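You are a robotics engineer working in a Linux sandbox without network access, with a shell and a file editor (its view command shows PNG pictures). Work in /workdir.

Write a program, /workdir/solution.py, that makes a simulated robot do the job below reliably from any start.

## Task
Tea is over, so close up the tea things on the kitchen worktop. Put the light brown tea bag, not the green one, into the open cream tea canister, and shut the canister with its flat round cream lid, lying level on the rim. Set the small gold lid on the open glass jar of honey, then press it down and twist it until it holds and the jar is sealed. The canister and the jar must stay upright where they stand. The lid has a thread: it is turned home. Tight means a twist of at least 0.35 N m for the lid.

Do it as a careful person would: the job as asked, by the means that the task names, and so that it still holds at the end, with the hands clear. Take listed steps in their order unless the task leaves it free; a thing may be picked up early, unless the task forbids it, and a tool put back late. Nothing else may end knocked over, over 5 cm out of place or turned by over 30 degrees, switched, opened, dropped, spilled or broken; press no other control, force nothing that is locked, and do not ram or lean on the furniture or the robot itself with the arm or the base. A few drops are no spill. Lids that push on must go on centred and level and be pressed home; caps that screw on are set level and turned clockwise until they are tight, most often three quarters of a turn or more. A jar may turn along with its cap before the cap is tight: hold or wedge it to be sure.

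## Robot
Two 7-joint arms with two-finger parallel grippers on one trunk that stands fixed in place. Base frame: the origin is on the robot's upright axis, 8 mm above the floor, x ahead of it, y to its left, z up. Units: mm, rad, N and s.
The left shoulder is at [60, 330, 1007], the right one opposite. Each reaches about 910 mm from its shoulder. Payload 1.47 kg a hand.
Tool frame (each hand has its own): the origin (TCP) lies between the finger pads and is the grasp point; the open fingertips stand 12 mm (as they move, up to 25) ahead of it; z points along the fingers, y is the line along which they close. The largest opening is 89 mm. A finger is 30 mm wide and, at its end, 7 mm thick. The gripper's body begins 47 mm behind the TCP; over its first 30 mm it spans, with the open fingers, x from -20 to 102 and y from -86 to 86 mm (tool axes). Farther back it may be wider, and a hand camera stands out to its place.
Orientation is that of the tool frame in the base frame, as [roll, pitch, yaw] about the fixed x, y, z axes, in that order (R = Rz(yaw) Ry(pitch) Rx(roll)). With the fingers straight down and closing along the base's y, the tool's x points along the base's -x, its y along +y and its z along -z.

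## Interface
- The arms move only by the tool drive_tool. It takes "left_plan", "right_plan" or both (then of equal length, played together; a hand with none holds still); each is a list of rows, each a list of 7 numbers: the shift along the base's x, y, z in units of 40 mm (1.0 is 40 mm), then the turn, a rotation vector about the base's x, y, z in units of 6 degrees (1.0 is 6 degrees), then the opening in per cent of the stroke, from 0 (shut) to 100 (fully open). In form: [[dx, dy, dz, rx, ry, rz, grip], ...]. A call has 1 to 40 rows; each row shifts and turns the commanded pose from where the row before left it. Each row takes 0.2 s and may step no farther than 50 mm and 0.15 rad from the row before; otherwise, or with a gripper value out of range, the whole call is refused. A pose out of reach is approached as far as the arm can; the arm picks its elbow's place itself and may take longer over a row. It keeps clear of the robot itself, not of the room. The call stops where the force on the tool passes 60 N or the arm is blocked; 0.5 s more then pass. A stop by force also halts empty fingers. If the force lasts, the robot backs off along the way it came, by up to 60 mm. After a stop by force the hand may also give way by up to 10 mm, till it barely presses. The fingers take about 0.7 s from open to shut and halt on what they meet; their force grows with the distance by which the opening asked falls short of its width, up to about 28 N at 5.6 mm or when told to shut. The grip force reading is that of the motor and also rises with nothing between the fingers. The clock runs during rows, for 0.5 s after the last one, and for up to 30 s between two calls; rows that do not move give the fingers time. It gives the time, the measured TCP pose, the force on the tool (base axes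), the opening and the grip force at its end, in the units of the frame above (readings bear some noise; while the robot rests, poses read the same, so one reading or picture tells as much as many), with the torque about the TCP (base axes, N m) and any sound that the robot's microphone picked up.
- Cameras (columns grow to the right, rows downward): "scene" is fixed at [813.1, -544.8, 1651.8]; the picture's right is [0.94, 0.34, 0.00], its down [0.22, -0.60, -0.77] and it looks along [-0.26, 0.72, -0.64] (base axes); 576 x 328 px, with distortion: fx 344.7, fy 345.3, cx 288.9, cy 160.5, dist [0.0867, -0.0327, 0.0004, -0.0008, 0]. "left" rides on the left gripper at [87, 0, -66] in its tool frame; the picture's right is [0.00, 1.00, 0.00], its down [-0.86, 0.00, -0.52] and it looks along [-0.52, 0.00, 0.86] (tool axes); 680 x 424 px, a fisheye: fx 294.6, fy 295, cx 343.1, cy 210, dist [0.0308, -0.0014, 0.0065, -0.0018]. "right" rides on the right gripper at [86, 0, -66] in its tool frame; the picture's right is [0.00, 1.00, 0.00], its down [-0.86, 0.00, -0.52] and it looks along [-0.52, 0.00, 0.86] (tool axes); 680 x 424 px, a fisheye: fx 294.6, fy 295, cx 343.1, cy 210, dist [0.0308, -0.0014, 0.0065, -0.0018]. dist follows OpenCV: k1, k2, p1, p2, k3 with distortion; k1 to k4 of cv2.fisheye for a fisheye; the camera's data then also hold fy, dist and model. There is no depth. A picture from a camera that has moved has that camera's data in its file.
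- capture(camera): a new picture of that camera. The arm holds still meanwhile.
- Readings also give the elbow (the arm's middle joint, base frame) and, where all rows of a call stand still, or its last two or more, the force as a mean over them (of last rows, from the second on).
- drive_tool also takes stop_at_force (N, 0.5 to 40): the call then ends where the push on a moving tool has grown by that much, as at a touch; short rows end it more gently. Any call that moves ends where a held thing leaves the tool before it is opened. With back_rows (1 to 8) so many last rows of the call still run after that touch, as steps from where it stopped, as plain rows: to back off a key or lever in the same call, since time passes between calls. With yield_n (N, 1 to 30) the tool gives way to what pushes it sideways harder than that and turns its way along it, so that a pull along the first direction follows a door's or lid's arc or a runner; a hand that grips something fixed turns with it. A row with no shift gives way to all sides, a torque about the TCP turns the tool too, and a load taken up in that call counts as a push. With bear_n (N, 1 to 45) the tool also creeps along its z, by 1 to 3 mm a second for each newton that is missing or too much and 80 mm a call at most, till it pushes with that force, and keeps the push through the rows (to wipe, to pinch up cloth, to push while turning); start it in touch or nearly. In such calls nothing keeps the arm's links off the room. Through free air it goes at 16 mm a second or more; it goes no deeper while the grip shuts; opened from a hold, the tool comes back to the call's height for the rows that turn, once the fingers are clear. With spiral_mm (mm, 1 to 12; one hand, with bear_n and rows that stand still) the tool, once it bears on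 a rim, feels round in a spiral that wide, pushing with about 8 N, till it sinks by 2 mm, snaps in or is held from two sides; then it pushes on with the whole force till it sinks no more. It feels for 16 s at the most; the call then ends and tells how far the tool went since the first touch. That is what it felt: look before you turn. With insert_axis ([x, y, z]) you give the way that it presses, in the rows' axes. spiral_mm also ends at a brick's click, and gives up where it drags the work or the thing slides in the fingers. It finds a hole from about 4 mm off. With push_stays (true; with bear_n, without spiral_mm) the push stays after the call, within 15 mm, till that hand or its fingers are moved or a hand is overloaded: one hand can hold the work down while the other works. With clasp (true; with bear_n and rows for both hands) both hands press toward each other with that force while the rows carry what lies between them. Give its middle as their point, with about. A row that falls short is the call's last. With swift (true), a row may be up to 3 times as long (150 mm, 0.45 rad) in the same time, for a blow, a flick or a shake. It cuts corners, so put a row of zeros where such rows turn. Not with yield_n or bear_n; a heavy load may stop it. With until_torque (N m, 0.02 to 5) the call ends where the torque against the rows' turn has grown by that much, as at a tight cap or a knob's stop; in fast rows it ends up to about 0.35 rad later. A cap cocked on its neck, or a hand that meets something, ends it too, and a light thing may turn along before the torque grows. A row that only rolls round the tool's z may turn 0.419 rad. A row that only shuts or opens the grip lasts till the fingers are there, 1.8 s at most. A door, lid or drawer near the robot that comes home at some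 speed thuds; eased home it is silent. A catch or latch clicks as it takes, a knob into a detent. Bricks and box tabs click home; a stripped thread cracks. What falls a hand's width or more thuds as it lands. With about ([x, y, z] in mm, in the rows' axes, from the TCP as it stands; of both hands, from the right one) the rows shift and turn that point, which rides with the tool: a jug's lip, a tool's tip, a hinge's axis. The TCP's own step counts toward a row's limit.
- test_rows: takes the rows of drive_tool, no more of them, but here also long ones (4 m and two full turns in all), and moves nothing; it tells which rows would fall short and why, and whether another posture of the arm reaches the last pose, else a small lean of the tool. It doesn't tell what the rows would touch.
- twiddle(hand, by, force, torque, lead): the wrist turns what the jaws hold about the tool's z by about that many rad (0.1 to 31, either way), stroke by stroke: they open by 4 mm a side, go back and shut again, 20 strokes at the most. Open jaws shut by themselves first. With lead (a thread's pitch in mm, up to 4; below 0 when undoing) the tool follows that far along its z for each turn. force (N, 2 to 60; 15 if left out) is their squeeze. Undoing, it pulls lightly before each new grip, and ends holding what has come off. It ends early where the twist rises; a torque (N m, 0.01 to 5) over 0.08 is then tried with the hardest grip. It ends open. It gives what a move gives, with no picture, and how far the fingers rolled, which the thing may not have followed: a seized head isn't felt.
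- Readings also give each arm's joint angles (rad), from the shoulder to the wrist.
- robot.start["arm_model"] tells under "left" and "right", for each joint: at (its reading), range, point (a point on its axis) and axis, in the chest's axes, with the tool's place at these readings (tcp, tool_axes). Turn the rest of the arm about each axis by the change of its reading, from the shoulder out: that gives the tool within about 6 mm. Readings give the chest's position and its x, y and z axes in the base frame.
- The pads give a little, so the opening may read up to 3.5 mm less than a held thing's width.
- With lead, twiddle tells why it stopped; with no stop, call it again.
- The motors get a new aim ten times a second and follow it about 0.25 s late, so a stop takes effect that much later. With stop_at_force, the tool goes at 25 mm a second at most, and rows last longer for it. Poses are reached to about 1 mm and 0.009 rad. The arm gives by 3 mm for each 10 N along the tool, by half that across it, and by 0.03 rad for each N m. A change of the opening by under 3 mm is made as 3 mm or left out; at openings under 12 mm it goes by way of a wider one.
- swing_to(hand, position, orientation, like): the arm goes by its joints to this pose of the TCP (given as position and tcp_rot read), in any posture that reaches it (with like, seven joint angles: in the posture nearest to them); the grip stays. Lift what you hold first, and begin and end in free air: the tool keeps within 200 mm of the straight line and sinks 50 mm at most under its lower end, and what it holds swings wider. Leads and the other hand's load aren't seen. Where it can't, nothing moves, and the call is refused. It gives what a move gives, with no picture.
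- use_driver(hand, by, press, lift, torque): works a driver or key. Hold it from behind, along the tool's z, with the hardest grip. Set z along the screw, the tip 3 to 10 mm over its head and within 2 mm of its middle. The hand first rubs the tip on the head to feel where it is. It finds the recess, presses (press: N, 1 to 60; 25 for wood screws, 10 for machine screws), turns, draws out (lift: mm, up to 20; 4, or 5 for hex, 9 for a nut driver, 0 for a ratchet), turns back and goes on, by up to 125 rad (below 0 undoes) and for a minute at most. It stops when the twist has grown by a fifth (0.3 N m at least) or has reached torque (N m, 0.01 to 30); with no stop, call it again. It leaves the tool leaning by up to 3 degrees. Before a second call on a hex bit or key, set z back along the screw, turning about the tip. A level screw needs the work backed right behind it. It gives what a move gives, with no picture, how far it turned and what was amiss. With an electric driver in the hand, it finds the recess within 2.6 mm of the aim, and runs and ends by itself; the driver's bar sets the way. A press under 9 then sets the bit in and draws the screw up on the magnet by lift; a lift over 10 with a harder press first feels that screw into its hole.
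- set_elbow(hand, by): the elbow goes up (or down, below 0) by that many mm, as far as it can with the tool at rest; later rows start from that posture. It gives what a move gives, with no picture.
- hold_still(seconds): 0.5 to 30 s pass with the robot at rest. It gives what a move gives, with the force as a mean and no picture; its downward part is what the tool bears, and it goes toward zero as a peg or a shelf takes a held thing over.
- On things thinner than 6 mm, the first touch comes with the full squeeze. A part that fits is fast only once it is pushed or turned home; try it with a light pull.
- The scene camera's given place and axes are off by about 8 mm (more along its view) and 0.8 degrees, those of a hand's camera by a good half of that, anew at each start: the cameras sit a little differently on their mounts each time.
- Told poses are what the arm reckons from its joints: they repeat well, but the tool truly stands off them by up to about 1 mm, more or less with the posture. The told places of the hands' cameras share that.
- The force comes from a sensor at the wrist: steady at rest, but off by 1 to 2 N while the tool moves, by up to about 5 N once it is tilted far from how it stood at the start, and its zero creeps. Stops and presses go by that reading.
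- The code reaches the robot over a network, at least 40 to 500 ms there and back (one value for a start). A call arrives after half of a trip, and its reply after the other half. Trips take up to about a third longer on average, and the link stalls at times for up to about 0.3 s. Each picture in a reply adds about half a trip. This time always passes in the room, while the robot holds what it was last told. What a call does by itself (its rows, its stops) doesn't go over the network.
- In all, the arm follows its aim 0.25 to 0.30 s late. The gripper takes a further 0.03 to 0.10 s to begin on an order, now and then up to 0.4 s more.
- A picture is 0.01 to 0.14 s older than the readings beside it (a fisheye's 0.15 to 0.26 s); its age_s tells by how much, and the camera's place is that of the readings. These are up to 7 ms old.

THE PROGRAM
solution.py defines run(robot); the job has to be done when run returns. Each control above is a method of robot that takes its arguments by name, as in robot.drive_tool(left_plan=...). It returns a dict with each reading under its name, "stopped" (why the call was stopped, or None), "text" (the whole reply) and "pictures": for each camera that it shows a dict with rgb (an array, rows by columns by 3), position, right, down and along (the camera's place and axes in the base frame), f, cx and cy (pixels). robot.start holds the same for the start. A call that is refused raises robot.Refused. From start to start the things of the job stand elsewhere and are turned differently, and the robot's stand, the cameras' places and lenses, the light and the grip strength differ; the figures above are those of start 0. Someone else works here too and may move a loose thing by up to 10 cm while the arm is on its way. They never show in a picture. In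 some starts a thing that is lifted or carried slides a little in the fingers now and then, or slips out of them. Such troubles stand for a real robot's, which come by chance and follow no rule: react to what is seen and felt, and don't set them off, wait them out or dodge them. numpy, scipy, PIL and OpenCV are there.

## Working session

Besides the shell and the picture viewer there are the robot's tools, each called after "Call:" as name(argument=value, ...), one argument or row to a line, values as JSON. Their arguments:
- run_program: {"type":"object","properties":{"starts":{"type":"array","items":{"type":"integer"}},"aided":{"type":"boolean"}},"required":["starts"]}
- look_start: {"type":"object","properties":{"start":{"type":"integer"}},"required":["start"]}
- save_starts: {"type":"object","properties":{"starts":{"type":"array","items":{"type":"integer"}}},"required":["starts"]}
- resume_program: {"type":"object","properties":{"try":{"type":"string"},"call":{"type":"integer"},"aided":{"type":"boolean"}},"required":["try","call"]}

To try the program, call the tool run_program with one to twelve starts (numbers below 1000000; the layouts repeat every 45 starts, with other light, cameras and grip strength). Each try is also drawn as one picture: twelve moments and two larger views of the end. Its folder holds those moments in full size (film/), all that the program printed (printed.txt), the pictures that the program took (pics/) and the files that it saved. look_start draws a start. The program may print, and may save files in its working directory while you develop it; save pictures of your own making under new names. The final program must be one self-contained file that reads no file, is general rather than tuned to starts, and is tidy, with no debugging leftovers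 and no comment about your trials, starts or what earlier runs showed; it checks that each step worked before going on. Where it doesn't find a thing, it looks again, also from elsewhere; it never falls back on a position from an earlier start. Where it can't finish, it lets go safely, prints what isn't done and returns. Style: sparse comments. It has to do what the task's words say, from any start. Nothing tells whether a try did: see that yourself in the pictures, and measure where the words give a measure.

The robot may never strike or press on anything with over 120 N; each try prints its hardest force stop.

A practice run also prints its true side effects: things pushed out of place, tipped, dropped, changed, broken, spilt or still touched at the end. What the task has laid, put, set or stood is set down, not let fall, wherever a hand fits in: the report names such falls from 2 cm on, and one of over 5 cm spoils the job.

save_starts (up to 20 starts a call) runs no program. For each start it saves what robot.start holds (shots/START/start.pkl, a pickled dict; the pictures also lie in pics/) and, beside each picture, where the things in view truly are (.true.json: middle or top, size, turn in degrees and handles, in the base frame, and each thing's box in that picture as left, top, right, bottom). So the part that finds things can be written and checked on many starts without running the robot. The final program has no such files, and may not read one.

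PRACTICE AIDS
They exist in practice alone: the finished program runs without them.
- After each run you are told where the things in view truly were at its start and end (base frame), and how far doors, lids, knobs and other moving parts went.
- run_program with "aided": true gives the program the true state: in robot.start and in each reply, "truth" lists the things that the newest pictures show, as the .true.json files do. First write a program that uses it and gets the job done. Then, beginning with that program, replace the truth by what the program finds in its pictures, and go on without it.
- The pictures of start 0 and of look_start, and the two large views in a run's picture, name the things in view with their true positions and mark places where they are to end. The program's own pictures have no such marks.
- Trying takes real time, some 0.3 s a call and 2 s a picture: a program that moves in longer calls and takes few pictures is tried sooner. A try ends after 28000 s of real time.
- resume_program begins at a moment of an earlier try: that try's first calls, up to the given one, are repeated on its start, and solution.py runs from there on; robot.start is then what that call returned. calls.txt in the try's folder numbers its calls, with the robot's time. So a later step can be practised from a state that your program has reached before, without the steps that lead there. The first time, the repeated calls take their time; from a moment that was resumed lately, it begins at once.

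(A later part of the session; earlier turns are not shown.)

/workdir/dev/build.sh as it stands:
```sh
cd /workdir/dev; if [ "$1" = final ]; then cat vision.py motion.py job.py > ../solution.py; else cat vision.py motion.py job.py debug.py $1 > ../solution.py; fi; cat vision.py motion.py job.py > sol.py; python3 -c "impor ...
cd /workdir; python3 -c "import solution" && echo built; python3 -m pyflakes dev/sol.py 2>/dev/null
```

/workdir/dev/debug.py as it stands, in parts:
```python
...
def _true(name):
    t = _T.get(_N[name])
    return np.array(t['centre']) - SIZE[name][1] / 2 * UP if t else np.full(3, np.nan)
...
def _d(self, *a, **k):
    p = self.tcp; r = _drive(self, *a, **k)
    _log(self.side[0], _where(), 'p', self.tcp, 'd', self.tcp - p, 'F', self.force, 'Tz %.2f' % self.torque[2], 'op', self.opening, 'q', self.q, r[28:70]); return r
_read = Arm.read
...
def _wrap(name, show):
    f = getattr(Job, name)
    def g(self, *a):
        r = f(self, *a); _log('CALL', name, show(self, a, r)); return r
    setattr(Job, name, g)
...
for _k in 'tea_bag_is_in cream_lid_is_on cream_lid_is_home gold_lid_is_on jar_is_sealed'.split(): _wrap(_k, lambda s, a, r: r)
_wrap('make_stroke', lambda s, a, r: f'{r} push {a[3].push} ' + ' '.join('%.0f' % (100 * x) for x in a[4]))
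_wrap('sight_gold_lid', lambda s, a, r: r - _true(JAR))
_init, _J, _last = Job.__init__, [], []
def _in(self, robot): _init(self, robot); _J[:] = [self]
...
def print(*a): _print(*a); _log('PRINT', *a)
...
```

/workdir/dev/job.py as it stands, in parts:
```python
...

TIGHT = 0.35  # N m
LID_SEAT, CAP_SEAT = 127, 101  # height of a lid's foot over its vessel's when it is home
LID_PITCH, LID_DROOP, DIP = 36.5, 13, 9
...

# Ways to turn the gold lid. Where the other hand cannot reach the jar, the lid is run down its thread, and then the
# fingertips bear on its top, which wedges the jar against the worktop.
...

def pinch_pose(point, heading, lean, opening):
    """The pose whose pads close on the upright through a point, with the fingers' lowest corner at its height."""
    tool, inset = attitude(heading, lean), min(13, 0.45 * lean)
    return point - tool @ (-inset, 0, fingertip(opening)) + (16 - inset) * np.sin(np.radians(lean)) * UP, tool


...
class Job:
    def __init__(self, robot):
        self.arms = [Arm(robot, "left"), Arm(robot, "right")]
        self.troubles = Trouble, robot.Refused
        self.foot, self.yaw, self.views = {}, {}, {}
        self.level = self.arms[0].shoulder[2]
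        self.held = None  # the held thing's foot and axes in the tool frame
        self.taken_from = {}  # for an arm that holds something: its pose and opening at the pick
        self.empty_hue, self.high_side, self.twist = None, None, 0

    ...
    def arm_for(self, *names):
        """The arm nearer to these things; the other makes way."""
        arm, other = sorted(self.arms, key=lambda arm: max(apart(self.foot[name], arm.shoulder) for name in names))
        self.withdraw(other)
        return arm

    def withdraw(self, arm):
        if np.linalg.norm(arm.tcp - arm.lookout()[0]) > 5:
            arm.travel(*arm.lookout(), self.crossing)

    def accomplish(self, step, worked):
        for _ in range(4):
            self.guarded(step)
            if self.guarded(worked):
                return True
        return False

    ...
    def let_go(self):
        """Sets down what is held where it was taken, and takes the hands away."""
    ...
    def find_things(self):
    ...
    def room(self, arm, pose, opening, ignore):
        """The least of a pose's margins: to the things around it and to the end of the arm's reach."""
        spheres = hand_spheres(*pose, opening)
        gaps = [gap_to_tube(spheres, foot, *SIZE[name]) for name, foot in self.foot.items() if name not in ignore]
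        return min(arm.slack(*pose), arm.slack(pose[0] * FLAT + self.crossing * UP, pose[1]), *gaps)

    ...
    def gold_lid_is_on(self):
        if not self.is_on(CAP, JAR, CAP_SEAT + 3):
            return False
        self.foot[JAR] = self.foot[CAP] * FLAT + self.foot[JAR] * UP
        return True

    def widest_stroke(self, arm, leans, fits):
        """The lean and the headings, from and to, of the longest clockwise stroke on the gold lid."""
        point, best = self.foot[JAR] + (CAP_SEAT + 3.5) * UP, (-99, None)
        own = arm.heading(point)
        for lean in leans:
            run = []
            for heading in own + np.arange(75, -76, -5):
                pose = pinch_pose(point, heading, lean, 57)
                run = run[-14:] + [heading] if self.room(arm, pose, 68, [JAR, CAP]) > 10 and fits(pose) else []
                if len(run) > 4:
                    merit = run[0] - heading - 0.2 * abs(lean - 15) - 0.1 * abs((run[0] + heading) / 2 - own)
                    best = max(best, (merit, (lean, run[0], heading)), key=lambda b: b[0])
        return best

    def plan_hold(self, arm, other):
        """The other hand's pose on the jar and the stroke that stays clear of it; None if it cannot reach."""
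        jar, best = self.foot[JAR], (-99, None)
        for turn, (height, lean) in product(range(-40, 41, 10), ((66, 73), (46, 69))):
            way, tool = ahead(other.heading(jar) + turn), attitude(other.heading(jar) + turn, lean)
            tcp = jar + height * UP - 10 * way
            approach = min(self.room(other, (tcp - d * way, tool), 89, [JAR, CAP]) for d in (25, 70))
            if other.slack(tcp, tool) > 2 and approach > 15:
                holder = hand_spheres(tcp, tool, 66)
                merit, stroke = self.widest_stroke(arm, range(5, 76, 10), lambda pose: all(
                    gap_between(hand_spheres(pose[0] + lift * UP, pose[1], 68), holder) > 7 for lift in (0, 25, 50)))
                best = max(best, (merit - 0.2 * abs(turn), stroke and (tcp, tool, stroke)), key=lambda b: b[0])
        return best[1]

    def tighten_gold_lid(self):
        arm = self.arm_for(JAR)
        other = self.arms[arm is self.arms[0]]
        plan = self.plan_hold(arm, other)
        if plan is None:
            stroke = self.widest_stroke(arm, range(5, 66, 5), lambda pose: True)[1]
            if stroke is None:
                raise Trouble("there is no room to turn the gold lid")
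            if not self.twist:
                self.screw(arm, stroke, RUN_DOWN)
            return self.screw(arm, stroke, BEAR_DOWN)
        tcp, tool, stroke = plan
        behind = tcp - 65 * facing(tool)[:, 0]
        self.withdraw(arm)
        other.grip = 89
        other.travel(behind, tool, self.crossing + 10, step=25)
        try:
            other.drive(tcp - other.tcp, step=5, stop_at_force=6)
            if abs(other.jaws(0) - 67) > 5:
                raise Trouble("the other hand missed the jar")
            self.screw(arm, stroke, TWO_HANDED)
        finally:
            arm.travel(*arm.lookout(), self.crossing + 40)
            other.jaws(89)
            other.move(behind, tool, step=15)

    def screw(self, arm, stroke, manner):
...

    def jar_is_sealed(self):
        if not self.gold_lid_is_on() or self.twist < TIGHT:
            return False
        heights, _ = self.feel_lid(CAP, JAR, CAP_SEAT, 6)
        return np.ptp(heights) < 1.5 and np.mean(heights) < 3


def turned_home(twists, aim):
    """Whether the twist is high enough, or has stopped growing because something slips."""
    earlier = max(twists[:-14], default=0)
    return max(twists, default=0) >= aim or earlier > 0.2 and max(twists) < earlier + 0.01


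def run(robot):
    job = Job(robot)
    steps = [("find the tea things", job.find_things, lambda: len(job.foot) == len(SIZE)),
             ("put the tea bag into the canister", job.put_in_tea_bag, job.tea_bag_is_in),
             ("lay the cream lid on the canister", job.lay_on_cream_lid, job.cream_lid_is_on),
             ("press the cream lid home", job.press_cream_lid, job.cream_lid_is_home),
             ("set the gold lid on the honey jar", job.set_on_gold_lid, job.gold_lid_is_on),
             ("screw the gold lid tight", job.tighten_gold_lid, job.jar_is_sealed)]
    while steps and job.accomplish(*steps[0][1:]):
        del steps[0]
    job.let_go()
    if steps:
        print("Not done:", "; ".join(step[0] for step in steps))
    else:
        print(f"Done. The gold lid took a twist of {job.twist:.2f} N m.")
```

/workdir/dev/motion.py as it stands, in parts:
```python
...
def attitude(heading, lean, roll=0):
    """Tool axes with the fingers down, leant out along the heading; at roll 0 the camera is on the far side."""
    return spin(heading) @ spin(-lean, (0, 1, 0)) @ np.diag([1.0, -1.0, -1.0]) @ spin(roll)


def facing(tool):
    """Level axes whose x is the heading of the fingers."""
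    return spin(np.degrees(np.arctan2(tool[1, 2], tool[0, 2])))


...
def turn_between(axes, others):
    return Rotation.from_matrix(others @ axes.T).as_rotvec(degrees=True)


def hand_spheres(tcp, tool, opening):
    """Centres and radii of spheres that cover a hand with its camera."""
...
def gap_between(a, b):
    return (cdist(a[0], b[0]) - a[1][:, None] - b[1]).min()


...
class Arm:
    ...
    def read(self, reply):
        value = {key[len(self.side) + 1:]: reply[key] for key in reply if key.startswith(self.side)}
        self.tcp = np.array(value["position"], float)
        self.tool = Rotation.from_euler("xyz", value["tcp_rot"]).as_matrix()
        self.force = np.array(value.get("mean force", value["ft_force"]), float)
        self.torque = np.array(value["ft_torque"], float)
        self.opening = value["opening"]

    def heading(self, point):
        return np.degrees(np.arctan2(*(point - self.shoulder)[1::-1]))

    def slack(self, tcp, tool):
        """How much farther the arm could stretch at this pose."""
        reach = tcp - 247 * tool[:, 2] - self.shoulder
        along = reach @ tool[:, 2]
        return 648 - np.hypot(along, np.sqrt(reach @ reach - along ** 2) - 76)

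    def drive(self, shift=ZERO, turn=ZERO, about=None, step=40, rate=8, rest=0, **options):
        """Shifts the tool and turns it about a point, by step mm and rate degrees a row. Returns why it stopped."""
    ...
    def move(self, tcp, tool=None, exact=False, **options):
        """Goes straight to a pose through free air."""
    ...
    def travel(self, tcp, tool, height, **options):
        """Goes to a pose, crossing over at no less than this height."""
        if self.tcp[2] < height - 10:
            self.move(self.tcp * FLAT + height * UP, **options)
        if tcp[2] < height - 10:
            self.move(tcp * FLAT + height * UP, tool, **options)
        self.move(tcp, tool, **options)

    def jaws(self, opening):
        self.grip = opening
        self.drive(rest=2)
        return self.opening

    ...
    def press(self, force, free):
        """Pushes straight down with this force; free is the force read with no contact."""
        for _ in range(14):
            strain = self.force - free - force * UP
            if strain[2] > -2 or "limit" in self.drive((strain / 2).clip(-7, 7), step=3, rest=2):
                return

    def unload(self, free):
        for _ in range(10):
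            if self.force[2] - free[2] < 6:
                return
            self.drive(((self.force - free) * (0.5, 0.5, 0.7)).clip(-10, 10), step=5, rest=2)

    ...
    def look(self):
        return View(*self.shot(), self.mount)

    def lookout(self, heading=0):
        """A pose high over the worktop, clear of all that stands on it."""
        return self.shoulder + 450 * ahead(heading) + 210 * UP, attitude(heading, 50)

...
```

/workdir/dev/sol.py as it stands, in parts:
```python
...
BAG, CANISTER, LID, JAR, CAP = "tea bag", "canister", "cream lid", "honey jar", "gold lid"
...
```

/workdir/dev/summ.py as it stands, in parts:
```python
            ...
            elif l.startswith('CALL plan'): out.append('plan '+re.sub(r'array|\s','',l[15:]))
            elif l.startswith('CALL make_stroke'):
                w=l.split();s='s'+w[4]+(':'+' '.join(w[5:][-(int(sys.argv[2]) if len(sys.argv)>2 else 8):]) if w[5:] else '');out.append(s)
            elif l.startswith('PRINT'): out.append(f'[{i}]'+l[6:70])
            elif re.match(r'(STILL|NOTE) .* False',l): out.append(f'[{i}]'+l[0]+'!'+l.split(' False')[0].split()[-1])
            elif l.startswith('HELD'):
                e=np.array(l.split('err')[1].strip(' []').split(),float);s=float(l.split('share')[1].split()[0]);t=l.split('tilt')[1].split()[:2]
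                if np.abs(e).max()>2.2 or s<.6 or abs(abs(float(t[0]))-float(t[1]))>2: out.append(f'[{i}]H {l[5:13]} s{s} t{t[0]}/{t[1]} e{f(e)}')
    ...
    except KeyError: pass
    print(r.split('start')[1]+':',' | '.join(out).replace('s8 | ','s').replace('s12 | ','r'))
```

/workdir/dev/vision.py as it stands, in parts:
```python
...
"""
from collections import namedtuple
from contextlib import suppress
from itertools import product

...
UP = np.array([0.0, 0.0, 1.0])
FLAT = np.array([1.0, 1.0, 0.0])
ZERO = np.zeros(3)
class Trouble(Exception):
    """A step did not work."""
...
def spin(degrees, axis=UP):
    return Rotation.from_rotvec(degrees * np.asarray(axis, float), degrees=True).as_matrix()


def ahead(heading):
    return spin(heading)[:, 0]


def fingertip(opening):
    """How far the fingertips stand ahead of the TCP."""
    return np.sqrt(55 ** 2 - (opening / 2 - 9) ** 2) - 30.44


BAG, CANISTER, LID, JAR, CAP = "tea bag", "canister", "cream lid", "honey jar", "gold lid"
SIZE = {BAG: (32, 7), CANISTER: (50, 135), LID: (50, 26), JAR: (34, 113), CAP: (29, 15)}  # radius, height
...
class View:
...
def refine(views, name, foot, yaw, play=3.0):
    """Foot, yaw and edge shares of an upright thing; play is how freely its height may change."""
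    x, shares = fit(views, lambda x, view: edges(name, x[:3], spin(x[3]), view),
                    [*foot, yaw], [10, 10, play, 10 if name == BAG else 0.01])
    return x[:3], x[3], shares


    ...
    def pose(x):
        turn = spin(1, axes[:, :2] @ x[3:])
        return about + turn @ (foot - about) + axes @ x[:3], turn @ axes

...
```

```bash
cd /workdir/dev && cp job.py job_v24.py && python3 - <<'EOF'
s=open('job.py').read()
a=s.index("# Ways to turn the gold lid");b=s.index("def pinch_pose")
s=s[:a]+"\n"+s[b:]
s=s.replace("TIGHT = 0.35  # N m\n","TIGHT, FIRM = 0.35, 0.44  # N m: the twist that the gold lid needs, and that which it is given\n")
s=s.replace("self.empty_hue, self.high_side, self.twist = None, None, 0","self.empty_hue, self.high_side, self.turned, self.twist = None, None, 0, 0")
a=s.index("    def plan_hold");b=s.index("    def jar_is_sealed")
s=s[:a]+'''    def plan_hold(self, arm, other):
        """The other hand's pose on the jar and the stroke that stays clear of it; None if it cannot reach."""
        jar, best = self.foot[JAR], (-99, None)
        for turn, (height, lean) in product(range(-40, 41, 10), ((66, 73), (46, 69))):
            way, tool = ahead(other.heading(jar) + turn), attitude(other.heading(jar) + turn, lean)
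            short = max(10, 1 - other.slack(jar + height * UP, tool))
            tcp = jar + height * UP - short * way
            if short < 37 and min(self.room(other, (tcp - d * way, tool), 89, [JAR, CAP]) for d in (25, 70)) > 15:
                holder = hand_spheres(tcp, tool, 66)
                merit, stroke = self.widest_stroke(arm, range(5, 76, 10), lambda pose: all(
                    gap_between(hand_spheres(pose[0] + lift * UP, pose[1], 68), holder) > 7 for lift in (0, 25, 50)))
                merit -= 0.2 * abs(turn) + 2 * short
                best = max(best, (merit, (tcp, tool, stroke)), key=lambda b: b[0])
        return best[1]

    def tighten_gold_lid(self):
        arm = self.arm_for(JAR)
        other = self.arms[arm is self.arms[0]]
        plan = self.plan_hold(arm, other)
        if plan is None:
            return self.tighten_one_handed(arm)
        tcp, tool, stroke = plan
        behind = tcp - 65 * facing(tool)[:, 0]
        self.withdraw(arm)
        other.grip = 89
        other.travel(behind, tool, self.crossing + 10, step=25)
        try:
            other.drive(tcp - other.tcp, step=5, stop_at_force=6)
            if abs(other.jaws(0) - 66) > 6:
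                raise Trouble("the other hand missed the jar")
            self.screw(arm, stroke, 450, 8)
        finally:
            arm.travel(*arm.lookout(), self.crossing + 40)
            other.jaws(89)
            other.move(behind, tool, step=15)

    def screw(self, arm, stroke, angle, push):
        """Presses and turns the gold lid, stroke by stroke, until it is firm or has turned by this angle."""
        (lean, start, end), limit, arm.grip = stroke, self.turned + angle, 68
        arm.travel(*pinch_pose(self.foot[JAR] + 145 * UP, start, lean, 57), self.crossing + 40, step=25)
        axis = self.sight_jar(arm) + (CAP_SEAT + 3.5) * UP
        tcp, tool = pinch_pose(axis, start, lean, 57)
        try:
            while self.turned < limit - 5 and self.twist < FIRM:
                arm.drive(turn=turn_between(arm.tool, tool) * UP, about=axis)
                arm.move(tcp, tool, exact=True, step=8)
                self.twist = max(self.twist, self.make_stroke(arm, axis, min(start - end, limit - self.turned), push))
                self.turned += max(5, turn_between(arm.tool, tool)[2])
                arm.move(arm.tcp * FLAT + tcp * UP, exact=True)
        finally:
            arm.jaws(68)
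            arm.move(arm.tcp + 40 * UP, step=10)

    def sight_jar(self, arm):
        """The jar's foot, from a close picture of the gold lid on it."""
        foot, _, shares = refine([arm.look()], CAP, self.foot[JAR] + (CAP_SEAT + 1.5) * UP, 0, 2)
        if shares[0] < 0.5:
            raise Trouble("the jar has moved")
        self.foot[CAP], self.foot[JAR] = foot, foot * FLAT + self.foot[JAR] * UP
        return self.foot[JAR]

    def make_stroke(self, arm, axis, angle, push):
        """One clockwise stroke, which goes on in small steps if it is stopped early. Returns the twist at its end."""
        tool, free, idle = arm.tool, arm.force, arm.twist(axis)
        if abs(arm.jaws(0) - 57) > 4:
            raise Trouble("the fingers missed the gold lid")
        arm.press(push, free)
        arm.drive(ZERO, -angle * UP, axis, rate=1.5, until_torque=0.2)
        for _ in range(int(min(angle, 20) - turn_between(arm.tool, tool)[2])):
            strain = arm.force - arm.tool @ tool.T @ free - push * UP
            arm.drive((0.4 * strain).clip(-8, 8), -UP, axis, rest=2)
            if arm.twist(axis) - idle > FIRM + 0.08:
                break
        arm.drive(rest=2)
        loaded = arm.twist(axis)
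        arm.unload(free)
        arm.jaws(68)
        return loaded - arm.twist(axis)

    def tighten_one_handed(self, arm):
        """Pressing keeps the jar still only while the lid runs down its thread, so the last twist is wrung on."""
        stroke = self.widest_stroke(arm, [15], lambda pose: True)[1]
        if stroke is None:
            raise Trouble("the jar stands too far off for one hand")
        self.screw(arm, stroke, max(290 - self.turned, 40), 16)
        for offset in (14, 16.5, 18.5):
            if self.twist < FIRM and self.gold_lid_is_on():
                self.twist = max(self.twist, self.wring(arm, offset))

    def wring(self, arm, offset):
        """Shuts one finger on the lid and one on the jar, off their axis. Returns the twist between them."""
        axes = spin(arm.heading(self.foot[JAR]))
        tool = axes @ spin(-28, (1, 0, 0)) @ attitude(0, 0)
        on_jar = axes @ (-offset, np.sqrt(SIZE[JAR][0] ** 2 - offset ** 2), 76)
        on_lid = axes @ (-offset, -np.sqrt(SIZE[CAP][0] ** 2 - offset ** 2), 114)
        width = (on_lid - on_jar) @ tool[:, 1]
        place, arm.grip = on_jar - tool @ (15, -width / 2, fingertip(width)), width + 12
        arm.travel(self.foot[JAR] + place, tool, self.crossing, step=12)
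        arm.move(self.sight_jar(arm) + place, tool, exact=True)
        arm.jaws(width + 3)
        for arm.grip, sink in ((width - 9, 4), (width - 17, 5)):
            if arm.opening > width - 6:
                arm.drive(-sink * UP, step=1.5, rest=3)
        held, twist = arm.opening > width - 6, arm.squeeze * offset / 1000
        arm.jaws(width + 14)
        arm.move(arm.tcp + 55 * UP, step=10)
        if not held:
            raise Trouble("the fingers slid off the gold lid")
        return twist

'''+s[b:]
a=s.index("def turned_home");b=s.index("def run(robot)")
s=s[:a]+s[b:]
open('job.py','w').write(s)
s=open('motion.py').read()
s=s.replace('''        self.opening = value["opening"]''','''        self.opening, self.squeeze = value["opening"], value["gripper_force"]''')
open('motion.py','w').write(s)
s=open('vision.py').read()
s=s.replace("from collections import namedtuple\n","")
open('vision.py','w').write(s)
s=open('debug.py').read()
a=s.index("_wrap('make_stroke'");b=s.index("_init, _J")
s=s[:a]+'''_wrap('make_stroke', lambda s, a, r: '%.0f:%.0f' % (s.turned, 100 * r))
_wrap('wring', lambda s, a, r: '%s:%.0f' % (a[1], 100 * r))
_wrap('sight_jar', lambda s, a, r: (r - _true(JAR), _last))
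'''+s[b:]
s=s.replace("'op', self.opening, 'q'","'op', self.opening, 'G', self.squeeze, 'q'")
open('debug.py','w').write(s)
s=open('summ.py').read()
a=s.index("            elif l.startswith('CALL make_stroke')");b=s.index("            elif l.startswith('PRINT')")
s=s[:a]+'''            elif l.startswith('CALL make_stroke'):
                w=l.split()[2]
                if out[-1].startswith('s') and abs(int(out[-1].split(':')[1]))<12: out.pop()
                out.append('s'+w)
            elif l.startswith('CALL wring'): out.append('w'+l.split()[2])
'''+s[b:]
s=s.replace(".replace('s8 | ','s').replace('s12 | ','r')","")
open('summ.py','w').write(s)
EOF
cat t_plan.py; cat > x3.py <<'EOF'

def _run(robot):
    job = Job(robot)
    job.find_things()
    print(job.accomplish(job.set_on_gold_lid, job.gold_lid_is_on) and job.accomplish(job.tighten_gold_lid, job.jar_is_sealed), job.twist)
    job.let_go()
EOF
sh build.sh x3.py; python3 t_plan.py 2>&1 | cut -c1-100 | head -50
```

```text
from sol import *
import pickle,json,glob,time
np.set_printoptions(precision=0,suppress=True)
class R:pass
for k in range(45):
    T={}
    for f in glob.glob(f'../shots/{k}/pics/*.true.json'):
        d=json.load(open(f));d=d if isinstance(d,list) else d.get('things',d)
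        for t in d:T[t['name']]=t
    R.start=pickle.load(open(f'../shots/{k}/start.pkl','rb'));j=Job(R)
    for n,m in (JAR,'clover honey jar'),(CANISTER,'tea canister'):j.foot[n]=np.array(T[m]['centre'][:2]+T[m]['foot_top_z'][:1])
    j.foot[LID]=j.foot[CANISTER]+127*UP;j.level=j.foot[JAR][2];a=j.nearest_arm(JAR);o=j.arms[a is j.arms[0]];t=time.time();p=j.plan_hold(a,o);J=j.foot[JAR]
    print(k,a.side[0],'%.0f %.0f'%(apart(J,a.shoulder),apart(J,o.shoulder)),p and (round(p[0][2]-J[2]),round(np.degrees(np.arctan2(p[1][1,2],p[1][0,2]))-o.heading(J)),np.array(p[2])-[0,a.heading(J),a.heading(J)]),'%.0fs'%(time.time()-t),end=' | ')
built
Traceback (most recent call last):
  File "/workdir/dev/t_plan.py", line 10, in <module>
    R.start=pickle.load(open(f'../shots/{k}/start.pkl','rb'));j=Job(R)
                                                                ~~~^^^
  File "/workdir/dev/sol.py", line 494, in __init__
    self.troubles = Trouble, robot.Refused
                             ^^^^^^^^^^^^^
AttributeError: type object 'R' has no attribute 'Refused'
```

```bash
cd /workdir/dev && sed -i 's/class R:pass/class R:Refused=Exception/; s/a=j.nearest_arm(JAR)/a=min(j.arms,key=lambda a:apart(a.shoulder,j.foot[JAR]))/; s/p and (round(p\[0\]\[2\]-J\[2\]),/p and (round(apart(p[0],J)),round(p[0][2]-J[2]),/' t_plan.py && sed -i "s/,'%.0fs'%(time.time()-t)//" t_plan.py && python3 t_plan.py 2>&1 | sed 's/array//g; s/[][().]//g; s/  */ /g; s/, /,/g'
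```

```text
0 r 732 771 10,66,-40,75,70,20 | 1 r 525 1040 None | 2 l 707 728 10,66,40,75,-15,-65 | 3 r 651 703 10,66,-40,75,75,10 | 4 r 688 857 10,66,-30,75,75,30 | 5 r 714 877 10,66,-30,75,70,35 | 6 r 619 786 10,46,10,15,-20,-70 | 7 l 678 724 10,66,40,65,-20,-75 | 8 r 760 814 10,66,-40,75,65,20 | 9 r 729 771 10,66,-40,75,70,20 | 10 r 696 800 10,66,-40,75,75,20 | 11 r 638 793 10,46,30,15,0,-50 | 12 r 729 806 10,66,-40,75,70,20 | 13 r 714 751 10,66,-40,75,70,15 | 14 r 708 778 10,66,-40,75,75,20 | 15 r 721 857 10,66,-40,75,70,20 | 16 r 563 780 10,66,10,5,-5,-75 | 17 r 624 750 10,46,20,15,-10,-60 | 18 r 633 856 10,46,10,15,-15,-65 | 19 r 547 733 10,66,20,5,0,-70 | 20 r 544 735 10,66,20,5,0,-70 | 21 r 773 848 10,66,-20,75,60,40 | 22 r 691 813 10,66,-40,75,75,20 | 23 r 826 858 10,66,-40,75,45,25 | 24 r 804 868 10,66,-30,75,55,35 | 25 r 623 738 10,46,10,15,-25,-70 | 26 r 505 758 10,66,20,5,0,-70 | 27 r 605 865 10,66,20,5,10,-60 | 28 r 540 813 10,66,10,5,-5,-75 | 29 r 678 850 10,66,-40,75,75,20 | 30 r 733 895 10,66,-20,75,70,45 | 31 r 869 940 None | 32 r 661 750 10,66,-40,75,75,15 | 33 r 824 916 None | 34 r 758 875 10,66,-30,75,60,35 | 35 r 697 902 10,66,-20,75,75,45 | 36 r 703 707 10,66,-40,75,75,15 | 37 r 551 1088 None | 38 r 627 734 10,46,20,15,-15,-60 | 39 r 629 799 10,46,10,15,-20,-70 | 40 r 803 834 10,66,-40,75,50,25 | 41 r 677 805 10,66,-40,75,75,20 | 42 l 686 732 10,66,40,75,-15,-70 | 43 r 623 771 10,46,10,15,-20,-70 | 44 r 770 791 10,66,-40,75,60,20 | 
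```

```bash
cd /workdir/dev && cat > t.py <<'EOF'
exec(open('t_plan.py').read().replace('range(45)','(31,33)').split("    print(k")[0]+'''
    print(k,J,j.foot[CANISTER],a.heading(J),o.heading(J))
    for turn,(h,lean) in product((-10,0,10),((66,73),(46,69),(30,68))):
        way, tool = ahead(o.heading(J) + turn), attitude(o.heading(J) + turn, lean)
        short = max(10, 1 - o.slack(J + h * UP, tool));tcp=J+h*UP-short*way;H=hand_spheres(tcp,tool,66)
        print(turn,h,'short %.0f'%short,'room',[round(j.room(o,(tcp-d*way,tool),89,[JAR])) for d in (25,70)],end=' ')
        for l in 65,75:
            P=[pinch_pose(J+104.5*UP,a.heading(J)+d,l,57) for d in range(-10,51,10)]
            print(l,np.array([gap_between(hand_spheres(*p,68),H) for p in P]),end=' ')
        print()
    for l in 55,65,75: print(l,np.array([j.room(a,pinch_pose(J+104.5*UP,a.heading(J)+d,l,57),68,[JAR]) for d in range(-10,51,10)]))
''')
EOF
python3 t.py | sed 's/\.//g; s/  */ /g'
```

```text
31 [897 -97 914] [849 231 914] 15555881187301273 -27028643274102215
-10 66 short 35 room [13, 56] 65 [-10 -3 3 13 25 31 29] 75 [-1 5 13 21 26 27 27] 
-10 46 short 36 room [9, 52] 65 [-22 -19 -9 3 16 27 28] 75 [-14 -10 1 12 24 28 29] 
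-10 30 short 37 room [9, 51] 65 [-23 -26 -13 1 15 18 21] 75 [-22 -19 -6 7 17 20 22] 
0 66 short 35 room [16, 60] 65 [-19 -10 -3 3 13 25 31] 75 [-10 -1 5 13 21 26 27] 
0 46 short 35 room [12, 56] 65 [-26 -22 -19 -9 3 16 26] 75 [-18 -15 -10 1 12 23 27] 
0 30 short 36 room [12, 56] 65 [-22 -23 -25 -13 1 14 18] 75 [-21 -21 -18 -6 7 16 20] 
10 66 short 35 room [13, 56] 65 [-25 -19 -10 -3 3 13 25] 75 [-30 -10 -1 5 13 21 26] 
10 46 short 36 room [9, 52] 65 [-34 -26 -22 -19 -9 3 16] 75 [-23 -18 -14 -10 1 12 24] 
10 30 short 37 room [9, 51] 65 [-26 -22 -23 -26 -13 1 15] 75 [-30 -21 -22 -19 -6 7 17] 
55 [ 1 4 1 -8 -23 -44 -71]
65 [ 27 30 27 18 2 -21 -50]
75 [ 43 45 43 36 21 -3 -34]
33 [ 857 -121 907] [785 231 907] 14694011272769385 -29504307177081255
-10 66 short 11 room [15, 58] 65 [-19 -14 -2 11 18 21 22] 75 [-11 -6 -3 6 18 20 20] 
-10 46 short 12 room [12, 54] 65 [-17 -16 -9 -2 5 8 11] 75 [-25 -15 -1 5 8 10 12] 
-10 30 short 13 room [11, 54] 65 [-17 -22 -14 -8 -3 -1 -0] 75 [-19 -17 -9 -5 -2 -1 2] 
0 66 short 11 room [17, 62] 65 [-20 -18 -14 -2 11 18 21] 75 [-15 -11 -6 -2 6 18 20] 
0 46 short 12 room [14, 58] 65 [-18 -17 -16 -9 -2 5 8] 75 [-20 -25 -15 -1 5 8 10] 
0 30 short 13 room [14, 58] 65 [-16 -17 -22 -14 -8 -4 -2] 75 [-14 -19 -17 -9 -5 -3 -1] 
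10 66 short 11 room [15, 58] 65 [-24 -20 -19 -14 -2 11 18] 75 [-33 -15 -11 -6 -3 6 18] 
10 46 short 12 room [12, 54] 65 [-22 -19 -17 -16 -9 -2 5] 75 [-28 -21 -25 -15 -1 5 8] 
10 30 short 13 room [11, 54] 65 [-11 -16 -17 -22 -14 -8 -3] 75 [-16 -14 -19 -17 -9 -5 -2] 
55 [ 46 49 46 37 21 -0 -27]
65 [72 75 72 63 47 24 -6]
75 [88 90 88 81 66 42 10]
```

```bash
cd /workdir/dev && python3 - <<'EOF'
s=open('job.py').read()
s=s.replace("short = max(10, 1 - other.slack(jar + height * UP, tool))","short = max(10, -other.slack(jar + height * UP, tool) / np.cos(np.radians(turn)))")
s=s.replace("if short < 37 and min(self.room(other, (tcp - d * way, tool), 89, [JAR, CAP]) for d in (25, 70)) > 15:","if short < 37 and self.room(other, (tcp - 65 * way, tool), 89, [JAR, CAP]) > 15:")
open('job.py','w').write(s)
EOF
sh build.sh x3.py; sed 's/range(45)/(21,23,24,30,31,33,35)/' t_plan.py > t.py; python3 t.py 2>&1 | sed 's/array//g; s/[][().]//g; s/  */ /g; s/, /,/g'
```

```text
built
21 r 773 848 10,66,-20,75,60,40 | 23 r 826 858 10,66,-40,75,45,25 | 24 r 804 868 10,66,-40,75,55,25 | 30 r 733 895 10,66,-30,75,70,35 | 31 r 869 940 None | 33 r 824 916 27,66,-30,75,50,0 | 35 r 697 902 10,66,-20,75,75,45 | 
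```

```bash
cd /workdir/dev && python3 - <<'EOF'
s=open('job.py').read()
a=s.index("    def widest_stroke");b=s.index("    def plan_hold")
s=s[:a]+'''    def widest_stroke(self, arm, leans, holder):
        """The merit of the best clockwise stroke on the gold lid, with its lean and its headings, from and to."""
        def clear(heading, lean, lift):
            pose = pinch_pose(self.foot[JAR] + (CAP_SEAT + 3.5 + lift) * UP, heading, lean, 57)
            return self.room(arm, pose, 68, [JAR, CAP]) > 10 and gap_between(hand_spheres(*pose, 68), holder) > 7

        own, best = arm.heading(self.foot[JAR]), (-999, None)
        headings = own + np.arange(75, -76, -5)
        for lean in leans:
            free = [clear(heading, lean, 0) for heading in headings]
            for i, start in enumerate(headings):
                span = 5 * (free[i:i + 15] + [False]).index(False) - 5
                merit = span - 0.2 * abs(lean - 15) - 0.1 * abs(start - span / 2 - own)
                if span >= 20 and merit > best[0] and all(clear(start, lean, lift) for lift in (25, 50, 90)):
                    best = merit, (lean, start, start - span)
        return best

'''+s[b:]
s=s.replace('''                holder = hand_spheres(tcp, tool, 66)
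                merit, stroke = self.widest_stroke(arm, range(5, 76, 10), lambda pose: all(
                    gap_between(hand_spheres(pose[0] + lift * UP, pose[1], 68), holder) > 7 for lift in (0, 25, 50)))
                merit -= 0.2 * abs(turn) + 2 * short
                best = max(best, (merit, (tcp, tool, stroke)), key=lambda b: b[0])
''','''                merit, stroke = self.widest_stroke(arm, range(5, 76, 10), hand_spheres(tcp, tool, 66))
                best = max(best, (merit - 0.2 * abs(turn) - 3 * short, (tcp, tool, stroke)), key=lambda b: b[0])
''').replace("jar, best = self.foot[JAR], (-99, None)","jar, best = self.foot[JAR], (-999, None)")
s=s.replace("self.widest_stroke(arm, [15], lambda pose: True)[1]","self.widest_stroke(arm, [15], hand_spheres(other.tcp, other.tool, 89))[1]").replace("tighten_one_handed(self, arm)","tighten_one_handed(self, arm, other)").replace("self.tighten_one_handed(arm)","self.tighten_one_handed(arm, other)")
s=s.replace('''                arm.drive(turn=turn_between(arm.tool, tool) * UP, about=axis)
                arm.move(tcp, tool, exact=True, step=8)
''','''                arm.move(tcp, tool, exact=True, step=8)
''').replace('''                arm.move(arm.tcp * FLAT + tcp * UP, exact=True)
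        finally''','''                arm.move(arm.tcp * FLAT + tcp * UP, exact=True)
                arm.drive(turn=turn_between(arm.tool, tool) * UP, about=axis)
        finally''')
open('job.py','w').write(s)
EOF
sh build.sh x3.py; time python3 t_plan.py 2>&1 | sed 's/array//g; s/[][().]//g; s/  */ /g; s/, /,/g; s/ [0-9]\{3\} [0-9]\{3,4\} / /g'
```

```text
built
0 r 10,66,-40,55,60,-10 | 1 r None | 2 l 10,66,40,75,-15,-65 | 3 r 10,66,-30,45,75,5 | 4 r 10,66,-20,65,75,5 | 5 r 10,66,-40,55,65,-5 | 6 r 10,66,-40,45,70,-0 | 7 l 10,66,40,65,-20,-75 | 8 r 10,66,-40,65,55,-15 | 9 r 10,66,-40,55,60,-10 | 10 r 10,66,-30,55,70,-0 | 11 r 10,66,-40,45,70,0 | 12 r 10,66,-40,55,60,-10 | 13 r 10,66,-20,65,70,0 | 14 r 10,66,-20,65,70,-0 | 15 r 10,66,-40,55,65,-5 | 16 r 10,66,10,5,-5,-75 | 17 r 10,66,-30,45,75,5 | 18 r 10,66,-40,45,75,5 | 19 r 10,66,20,5,0,-70 | 20 r 10,66,20,5,0,-70 | 21 r 10,66,-20,65,55,5 | 22 r 10,66,-30,55,70,-0 | 23 r 10,66,-40,65,40,-15 | 24 r 10,66,-40,65,50,-15 | 25 r 10,66,-30,45,75,5 | 26 r 10,66,20,5,0,-70 | 27 r 10,66,20,5,10,-60 | 28 r 10,66,10,5,-5,-75 | 29 r 10,66,-30,55,75,5 | 30 r 10,66,-30,65,65,-5 | 31 r 34,66,-10,75,30,5 | 32 r 10,66,-40,45,70,0 | 33 r 14,66,-20,75,45,10 | 34 r 10,66,-30,65,60,-5 | 35 r 10,66,-20,65,75,5 | 36 r 10,66,-30,55,65,-5 | 37 r None | 38 r 10,66,-30,45,75,5 | 39 r 10,66,-40,45,70,-0 | 40 r 10,66,-40,65,45,-15 | 41 r 10,66,-40,45,70,0 | 42 l 10,66,40,75,-15,-70 | 43 r 10,66,-40,45,70,-0 | 44 r 10,66,-40,65,55,-15 | 
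real	1m1.078s
user	1m1.202s
sys	0m0.048s
```

```bash
cd /workdir/dev && python3 - <<'EOF'
s=open('job.py').read()
a=s.index("    def widest_stroke");b=s.index("    def plan_hold")
s=s[:a]+'''    def best_stroke(self, arm, leans, holder):
        """The merit of the best clockwise stroke on the gold lid, with its lean and its headings, from and to."""
        def margin(heading, lean, lift):
            pose = pinch_pose(self.foot[JAR] + (CAP_SEAT + 3.5 + lift) * UP, heading, lean, 57)
            return min(self.room(arm, pose, 68, [JAR, CAP]), gap_between(hand_spheres(*pose, 68), holder), 22)

        own, best = arm.heading(self.foot[JAR]), (-999, None)
        headings = own + np.arange(75, -76, -5)
        for lean in leans:
            margins = [margin(heading, lean, 0) for heading in headings]
            for first, last in combinations(range(len(headings)), 2):
                start, end, least = headings[first], headings[last], min(margins[first:last + 1])
                merit = start - end + 2 * least - 0.2 * abs(lean - 15) - 0.1 * abs((start + end) / 2 - own)
                if 4 <= last - first <= 11 and least > 7 and merit > best[0]:
                    if min(margin(start, lean, lift) for lift in (25, 50, 90)) > 7:
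                        best = merit, (lean, start, end)
        return best

'''+s[b:]
s=s.replace("widest_stroke","best_stroke")
s=s.replace('''            arm.jaws(68)
            arm.move(arm.tcp + 40 * UP, step=10)
''','''            arm.jaws(68)
            arm.move(tcp, tool)
            arm.move(tcp + 40 * UP, step=10)
''')
open('job.py','w').write(s)
s=open('vision.py').read()
s=s.replace("from itertools import product","from itertools import combinations, product")
open('vision.py','w').write(s)
EOF
sh build.sh x3.py; python3 t_plan.py 2>&1 | sed 's/array//g; s/[][().]//g; s/  */ /g; s/, /,/g; s/ [0-9]\{3\} [0-9]\{3,4\} / /g; s/10,66,//g'
```

```text
built
0 r -30,65,60,5 | 1 r None | 2 l 40,65,-25,-70 | 3 r -20,55,75,20 | 4 r -20,65,75,20 | 5 r -30,65,65,10 | 6 r -40,45,75,20 | 7 l 40,65,-20,-75 | 8 r -40,65,55,0 | 9 r -30,65,60,5 | 10 r -20,65,70,15 | 11 r -40,45,75,20 | 12 r -30,65,65,10 | 13 r -40,55,60,5 | 14 r -20,65,70,15 | 15 r -30,65,65,10 | 16 r -40,45,70,15 | 17 r -40,45,70,15 | 18 r -40,45,75,20 | 19 r -30,45,75,20 | 20 r -30,45,75,20 | 21 r -20,65,55,20 | 22 r -40,55,65,10 | 23 r -40,75,45,0 | 24 r -40,75,50,0 | 25 r -40,45,70,15 | 26 r -20,55,75,20 | 27 r -40,45,75,20 | 28 r -40,45,75,20 | 29 r -40,55,65,10 | 30 r -30,65,65,10 | 31 r 34,66,-10,75,35,5 | 32 r -40,45,70,15 | 33 r 14,66,-20,75,45,20 | 34 r -30,75,60,10 | 35 r -20,75,75,20 | 36 r -40,55,60,5 | 37 r None | 38 r -40,45,70,15 | 39 r -40,45,75,20 | 40 r -40,75,50,0 | 41 r -20,65,70,15 | 42 l 40,75,-15,-70 | 43 r -40,45,70,15 | 44 r -40,65,55,0 | 
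```

```bash
cd /workdir/dev && sed -i 's/merit = start - end + 2 \* least - 0.2 \* abs(lean - 15) - 0.1 \* abs/merit = start - end + least - 0.3 * abs(lean - 15) - 0.2 * abs/; s/merit - 0.2 \* abs(turn) - 3 \* short/merit - 0.3 * abs(turn) - 3 * short/' job.py && sh build.sh x3.py; python3 t_plan.py 2>&1 | sed 's/array//g; s/[][().]//g; s/  */ /g; s/, /,/g; s/ [0-9]\{3\} [0-9]\{3,4\} / /g; s/10,66,//g'; python3 -c "
import cv2,numpy as np
I=[cv2.imread(f'/workdir/shots/{k}/pics/000_scene.png') for k in (0,2,23,37)]
cv2.imwrite('o.png',np.vstack([np.hstack(I[:2]),np.hstack(I[2:])]))"
```

```text
built
0 r -30,65,60,5 | 1 r None | 2 l 40,65,-25,-70 | 3 r -20,55,75,20 | 4 r -20,65,75,20 | 5 r -30,65,65,10 | 6 r 10,46,10,15,-20,-70 | 7 l 40,65,-20,-75 | 8 r -40,65,55,0 | 9 r -30,65,60,5 | 10 r -20,65,70,15 | 11 r -30,55,70,15 | 12 r -30,65,60,5 | 13 r -40,55,60,5 | 14 r -20,65,70,15 | 15 r -30,65,65,10 | 16 r 10,46,10,5,-20,-75 | 17 r -10,65,75,20 | 18 r 10,46,10,15,-15,-65 | 19 r 10,46,10,5,-20,-75 | 20 r 10,46,10,5,-20,-75 | 21 r -20,65,55,5 | 22 r -20,65,70,15 | 23 r -40,65,40,-15 | 24 r -40,65,45,-10 | 25 r -10,65,75,20 | 26 r 10,46,10,5,-20,-75 | 27 r 0,5,-10,-65 | 28 r 10,46,10,5,-15,-70 | 29 r -20,65,75,20 | 30 r -30,65,65,10 | 31 r 34,66,-10,75,35,5 | 32 r -40,45,70,15 | 33 r 14,66,-20,65,45,10 | 34 r -30,65,60,5 | 35 r -20,65,70,15 | 36 r -20,65,65,10 | 37 r None | 38 r -10,65,75,20 | 39 r -30,55,70,15 | 40 r -40,65,45,-10 | 41 r -20,65,70,15 | 42 l 40,75,-15,-70 | 43 r 10,46,10,15,-20,-70 | 44 r -40,65,55,0 | 
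```

View /workdir/dev/o.png

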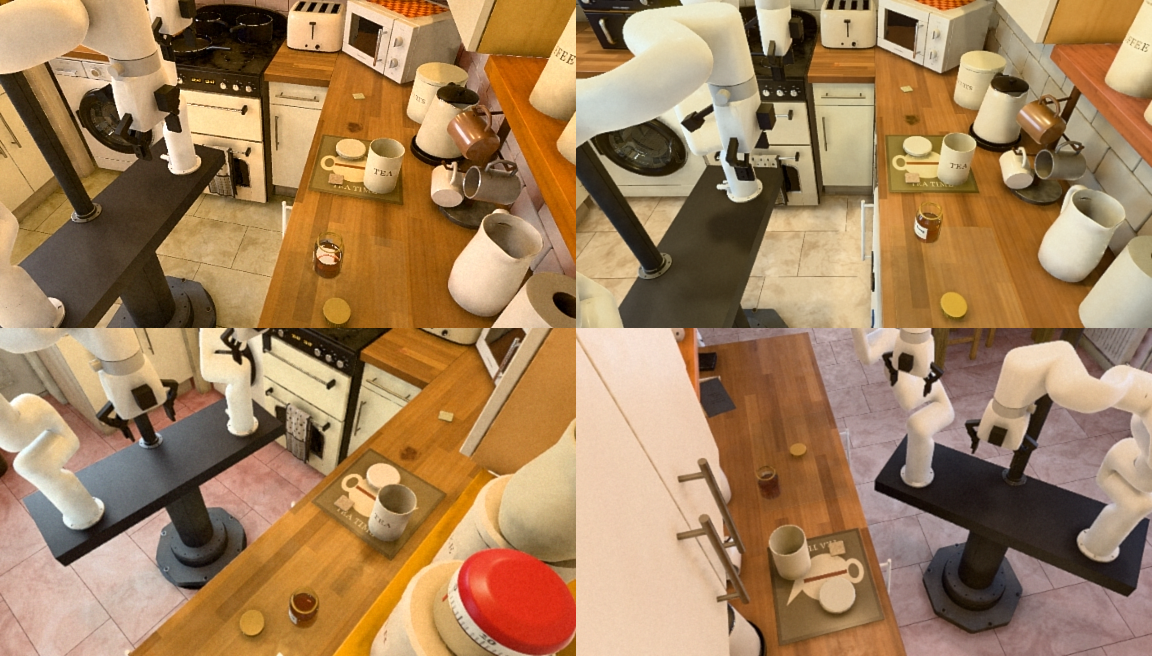

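Call:
run_program(
  starts=[46,91,37,31,33,23,42,17],
  aided=true,
)

```text
start 46: the program ran to its end; ended at 92 s after 48 calls; force stops 0; side effects: none; picture: runs/028_start46/film.png
truly, at the start (base frame, mm): breakfast tea bag middle [615.0, -384.0, 914.0], turned -50.0 degrees; tea canister middle [715.0, -470.0, 978.0], turned -50.0 degrees; tea canister lid middle [750.0, -310.0, 924.0], turned -50.0 degrees; clover honey jar middle [504.0, -610.0, 967.0], turned 160.0 degrees
truly, at the end (base frame, mm): breakfast tea bag middle [615.0, -384.0, 914.0], turned -50.0 degrees; tea canister middle [715.0, -470.0, 978.0], turned -50.0 degrees; tea canister lid middle [750.0, -310.0, 924.0], turned -50.0 degrees; clover honey jar middle [504.0, -610.0, 967.0], turned 160.0 degrees
truly, parts that move: front right ring knob turns from 0 (shut) to 165 (open) degrees: 0 at the start, 0 to 0 on the way, 0 at the end; back right ring knob turns from 0 (shut) to 165 (open) degrees: 0 at the start, 0 to 0 on the way, 0 at the end; top oven dial turns from 0 (shut) to 200 (open) degrees: 0 at the start, 0 to 0 on the way, 0 at the end; back left ring knob turns from 0 (shut) to 165 (open) degrees: 0 at the start, 0 to 0 on the way, 0 at the end; front left ring knob turns from 0 (shut) to 165 (open) degrees: 0 at the start, 0 to 0 on the way, 0 at the end
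Traceback (most recent call last):
  File "solution.py", line 1090, in run
    _run(robot)
    ~~~~^^^^^^^
  File "solution.py", line 1100, in _run
    job.find_things()
    ~~~~~~~~~~~~~~~^^
  File "solution.py", line 559, in find_things
    self.survey([CANISTER, LID, BAG, JAR, CAP], sum(pairs, []))
    ~~~~~~~~~~~^^^^^^^^^^^^^^^^^^^^^^^^^^^^^^^^^^^^^^^^^^^^^^^^
  File "solution.py", line 571, in survey
    raise Trouble("cannot find the " + " and the ".join(names))
<run_path>.Trouble: cannot find the gold lid

start 91: the program ran to its end; ended at 551 s after 339 calls; force stops 0; side effects: none; picture: runs/028_start91/film.png
truly, at the start (base frame, mm): breakfast tea bag middle [615.0, -384.0, 914.0], turned -50.0 degrees; tea canister middle [715.0, -470.0, 978.0], turned -50.0 degrees; tea canister lid middle [750.0, -310.0, 924.0], turned -50.0 degrees; clover honey jar middle [504.0, -610.0, 967.0], turned 160.0 degrees
truly, at the end (base frame, mm): breakfast tea bag middle [615.0, -384.0, 914.0], turned -50.0 degrees; tea canister middle [715.0, -470.0, 978.0], turned -50.0 degrees; tea canister lid middle [750.0, -310.0, 924.0], turned -50.0 degrees; clover honey jar middle [539.0, -623.0, 967.0], turned -57.0 degrees; lid middle [539.0, -623.0, 1020.0], turned -155.0 degrees
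truly, parts that move: front right ring knob turns from 0 (shut) to 165 (open) degrees: 0 at the start, 0 to 0 on the way, 0 at the end; back right ring knob turns from 0 (shut) to 165 (open) degrees: 0 at the start, 0 to 0 on the way, 0 at the end; top oven dial turns from 0 (shut) to 200 (open) degrees: 0 at the start, 0 to 0 on the way, 0 at the end
Trouble: the fingers slid off the gold lid
Trouble: the fingers slid off the gold lid
Trouble: the fingers slid off the gold lid
Trouble: the fingers slid off the gold lid
True 0.3864

start 37: the program ran to its end; ended at 426 s after 249 calls; force stops 0; side effects: none; picture: runs/028_start37/film.png
truly, at the start (base frame, mm): breakfast tea bag middle [578.0, -369.0, 919.0], turned -47.0 degrees; tea canister middle [681.0, -450.0, 983.0], turned -47.0 degrees; tea canister lid middle [708.0, -288.0, 928.0], turned -47.0 degrees; clover honey jar middle [496.0, -667.0, 972.0], turned -79.0 degrees
truly, at the end (base frame, mm): breakfast tea bag middle [578.0, -369.0, 919.0], turned -47.0 degrees; tea canister middle [681.0, -450.0, 983.0], turned -47.0 degrees; tea canister lid middle [708.0, -288.0, 928.0], turned -47.0 degrees; clover honey jar middle [517.0, -682.0, 972.0], turned -160.0 degrees
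truly, parts that move: front right ring knob turns from 0 (shut) to 165 (open) degrees: 0 at the start, 0 to 0 on the way, 0 at the end; top oven dial turns from 0 (shut) to 200 (open) degrees: 0 at the start, 0 to 0 on the way, 0 at the end
Trouble: the fingers slid off the gold lid
Trouble: the fingers slid off the gold lid
True 0.35559999999999997

start 31: the program ran to its end; ended at 148 s after 91 calls; force stops 0; side effects: none; picture: runs/028_start31/film.png
truly, at the start (base frame, mm): breakfast tea bag middle [722.0, 198.0, 917.0], turned 6.0 degrees; tea canister middle [849.0, 231.0, 981.0], turned 6.0 degrees; tea canister lid middle [737.0, 351.0, 927.0], turned 6.0 degrees; clover honey jar middle [897.0, -97.0, 970.0], turned -105.0 degrees
truly, at the end (base frame, mm): breakfast tea bag middle [722.0, 198.0, 917.0], turned 6.0 degrees; tea canister middle [849.0, 231.0, 981.0], turned 6.0 degrees; tea canister lid middle [737.0, 351.0, 927.0], turned 6.0 degrees; clover honey jar middle [916.0, -114.0, 970.0], turned -104.0 degrees
Trouble: the other hand missed the jar
Trouble: the jar stands too far off for one hand
Trouble: the jar stands too far off for one hand
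Trouble: the jar stands too far off for one hand
False 0

start 33: the program ran to its end; ended at 237 s after 114 calls; force stops 0; side effects: none; picture: runs/028_start33/film.png
truly, at the start (base frame, mm): breakfast tea bag middle [657.0, 200.0, 910.0], turned 5.0 degrees; tea canister middle [785.0, 231.0, 974.0], turned 5.0 degrees; tea canister lid middle [674.0, 352.0, 920.0], turned 5.0 degrees; clover honey jar middle [857.0, -121.0, 963.0], turned -94.0 degrees
truly, at the end (base frame, mm): breakfast tea bag middle [657.0, 200.0, 910.0], turned 5.0 degrees; tea canister middle [785.0, 231.0, 974.0], turned 5.0 degrees; tea canister lid middle [674.0, 352.0, 920.0], turned 5.0 degrees; clover honey jar middle [867.0, -128.0, 963.0], turned -99.0 degrees
Trouble: the other hand missed the jar
Trouble: the other hand missed the jar
Trouble: the other hand missed the jar
Trouble: the other hand missed the jar
False 0

start 23: the program ran to its end; ended at 380 s after 176 calls; force stops 0; side effects: none; picture: runs/028_start23/film.png
truly, at the start (base frame, mm): breakfast tea bag middle [678.0, 266.0, 909.0], turned 6.0 degrees; tea canister middle [805.0, 300.0, 973.0], turned 6.0 degrees; tea canister lid middle [692.0, 418.0, 918.0], turned 6.0 degrees; clover honey jar middle [834.0, -41.0, 962.0], turned -38.0 degrees
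truly, at the end (base frame, mm): breakfast tea bag middle [678.0, 266.0, 909.0], turned 6.0 degrees; tea canister middle [805.0, 300.0, 973.0], turned 6.0 degrees; tea canister lid middle [692.0, 418.0, 918.0], turned 6.0 degrees; clover honey jar middle [831.0, -40.0, 962.0], turned -42.0 degrees
True 0.5340830412802982

start 42: the program ran to its end; ended at 423 s after 207 calls; force stops 0; side effects: none; picture: runs/028_start42/film.png
truly, at the start (base frame, mm): breakfast tea bag middle [676.0, 303.0, 923.0], turned 7.0 degrees; tea canister middle [802.0, 339.0, 987.0], turned 7.0 degrees; tea canister lid middle [687.0, 456.0, 933.0], turned 7.0 degrees; clover honey jar middle [686.0, 50.0, 976.0], turned -137.0 degrees
truly, at the end (base frame, mm): breakfast tea bag middle [676.0, 303.0, 923.0], turned 7.0 degrees; tea canister middle [802.0, 339.0, 987.0], turned 7.0 degrees; tea canister lid middle [687.0, 456.0, 933.0], turned 7.0 degrees; clover honey jar middle [686.0, 51.0, 976.0], turned -141.0 degrees
True 0.49961007978260447

start 17: the program ran to its end; ended at 362 s after 217 calls; force stops 0; side effects: none; picture: runs/028_start17/film.png
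truly, at the start (base frame, mm): breakfast tea bag middle [673.0, 247.0, 927.0], turned 3.0 degrees; tea canister middle [802.0, 274.0, 991.0], turned 3.0 degrees; tea canister lid middle [696.0, 399.0, 936.0], turned 3.0 degrees; clover honey jar middle [651.0, -131.0, 980.0], turned -62.0 degrees
truly, at the end (base frame, mm): breakfast tea bag middle [673.0, 247.0, 927.0], turned 3.0 degrees; tea canister middle [802.0, 274.0, 991.0], turned 3.0 degrees; tea canister lid middle [696.0, 399.0, 936.0], turned 3.0 degrees; clover honey jar middle [651.0, -133.0, 980.0], turned -65.0 degrees; lid middle [651.0, -133.0, 1032.0], turned 28.0 degrees
True 0.5132595202141538
```

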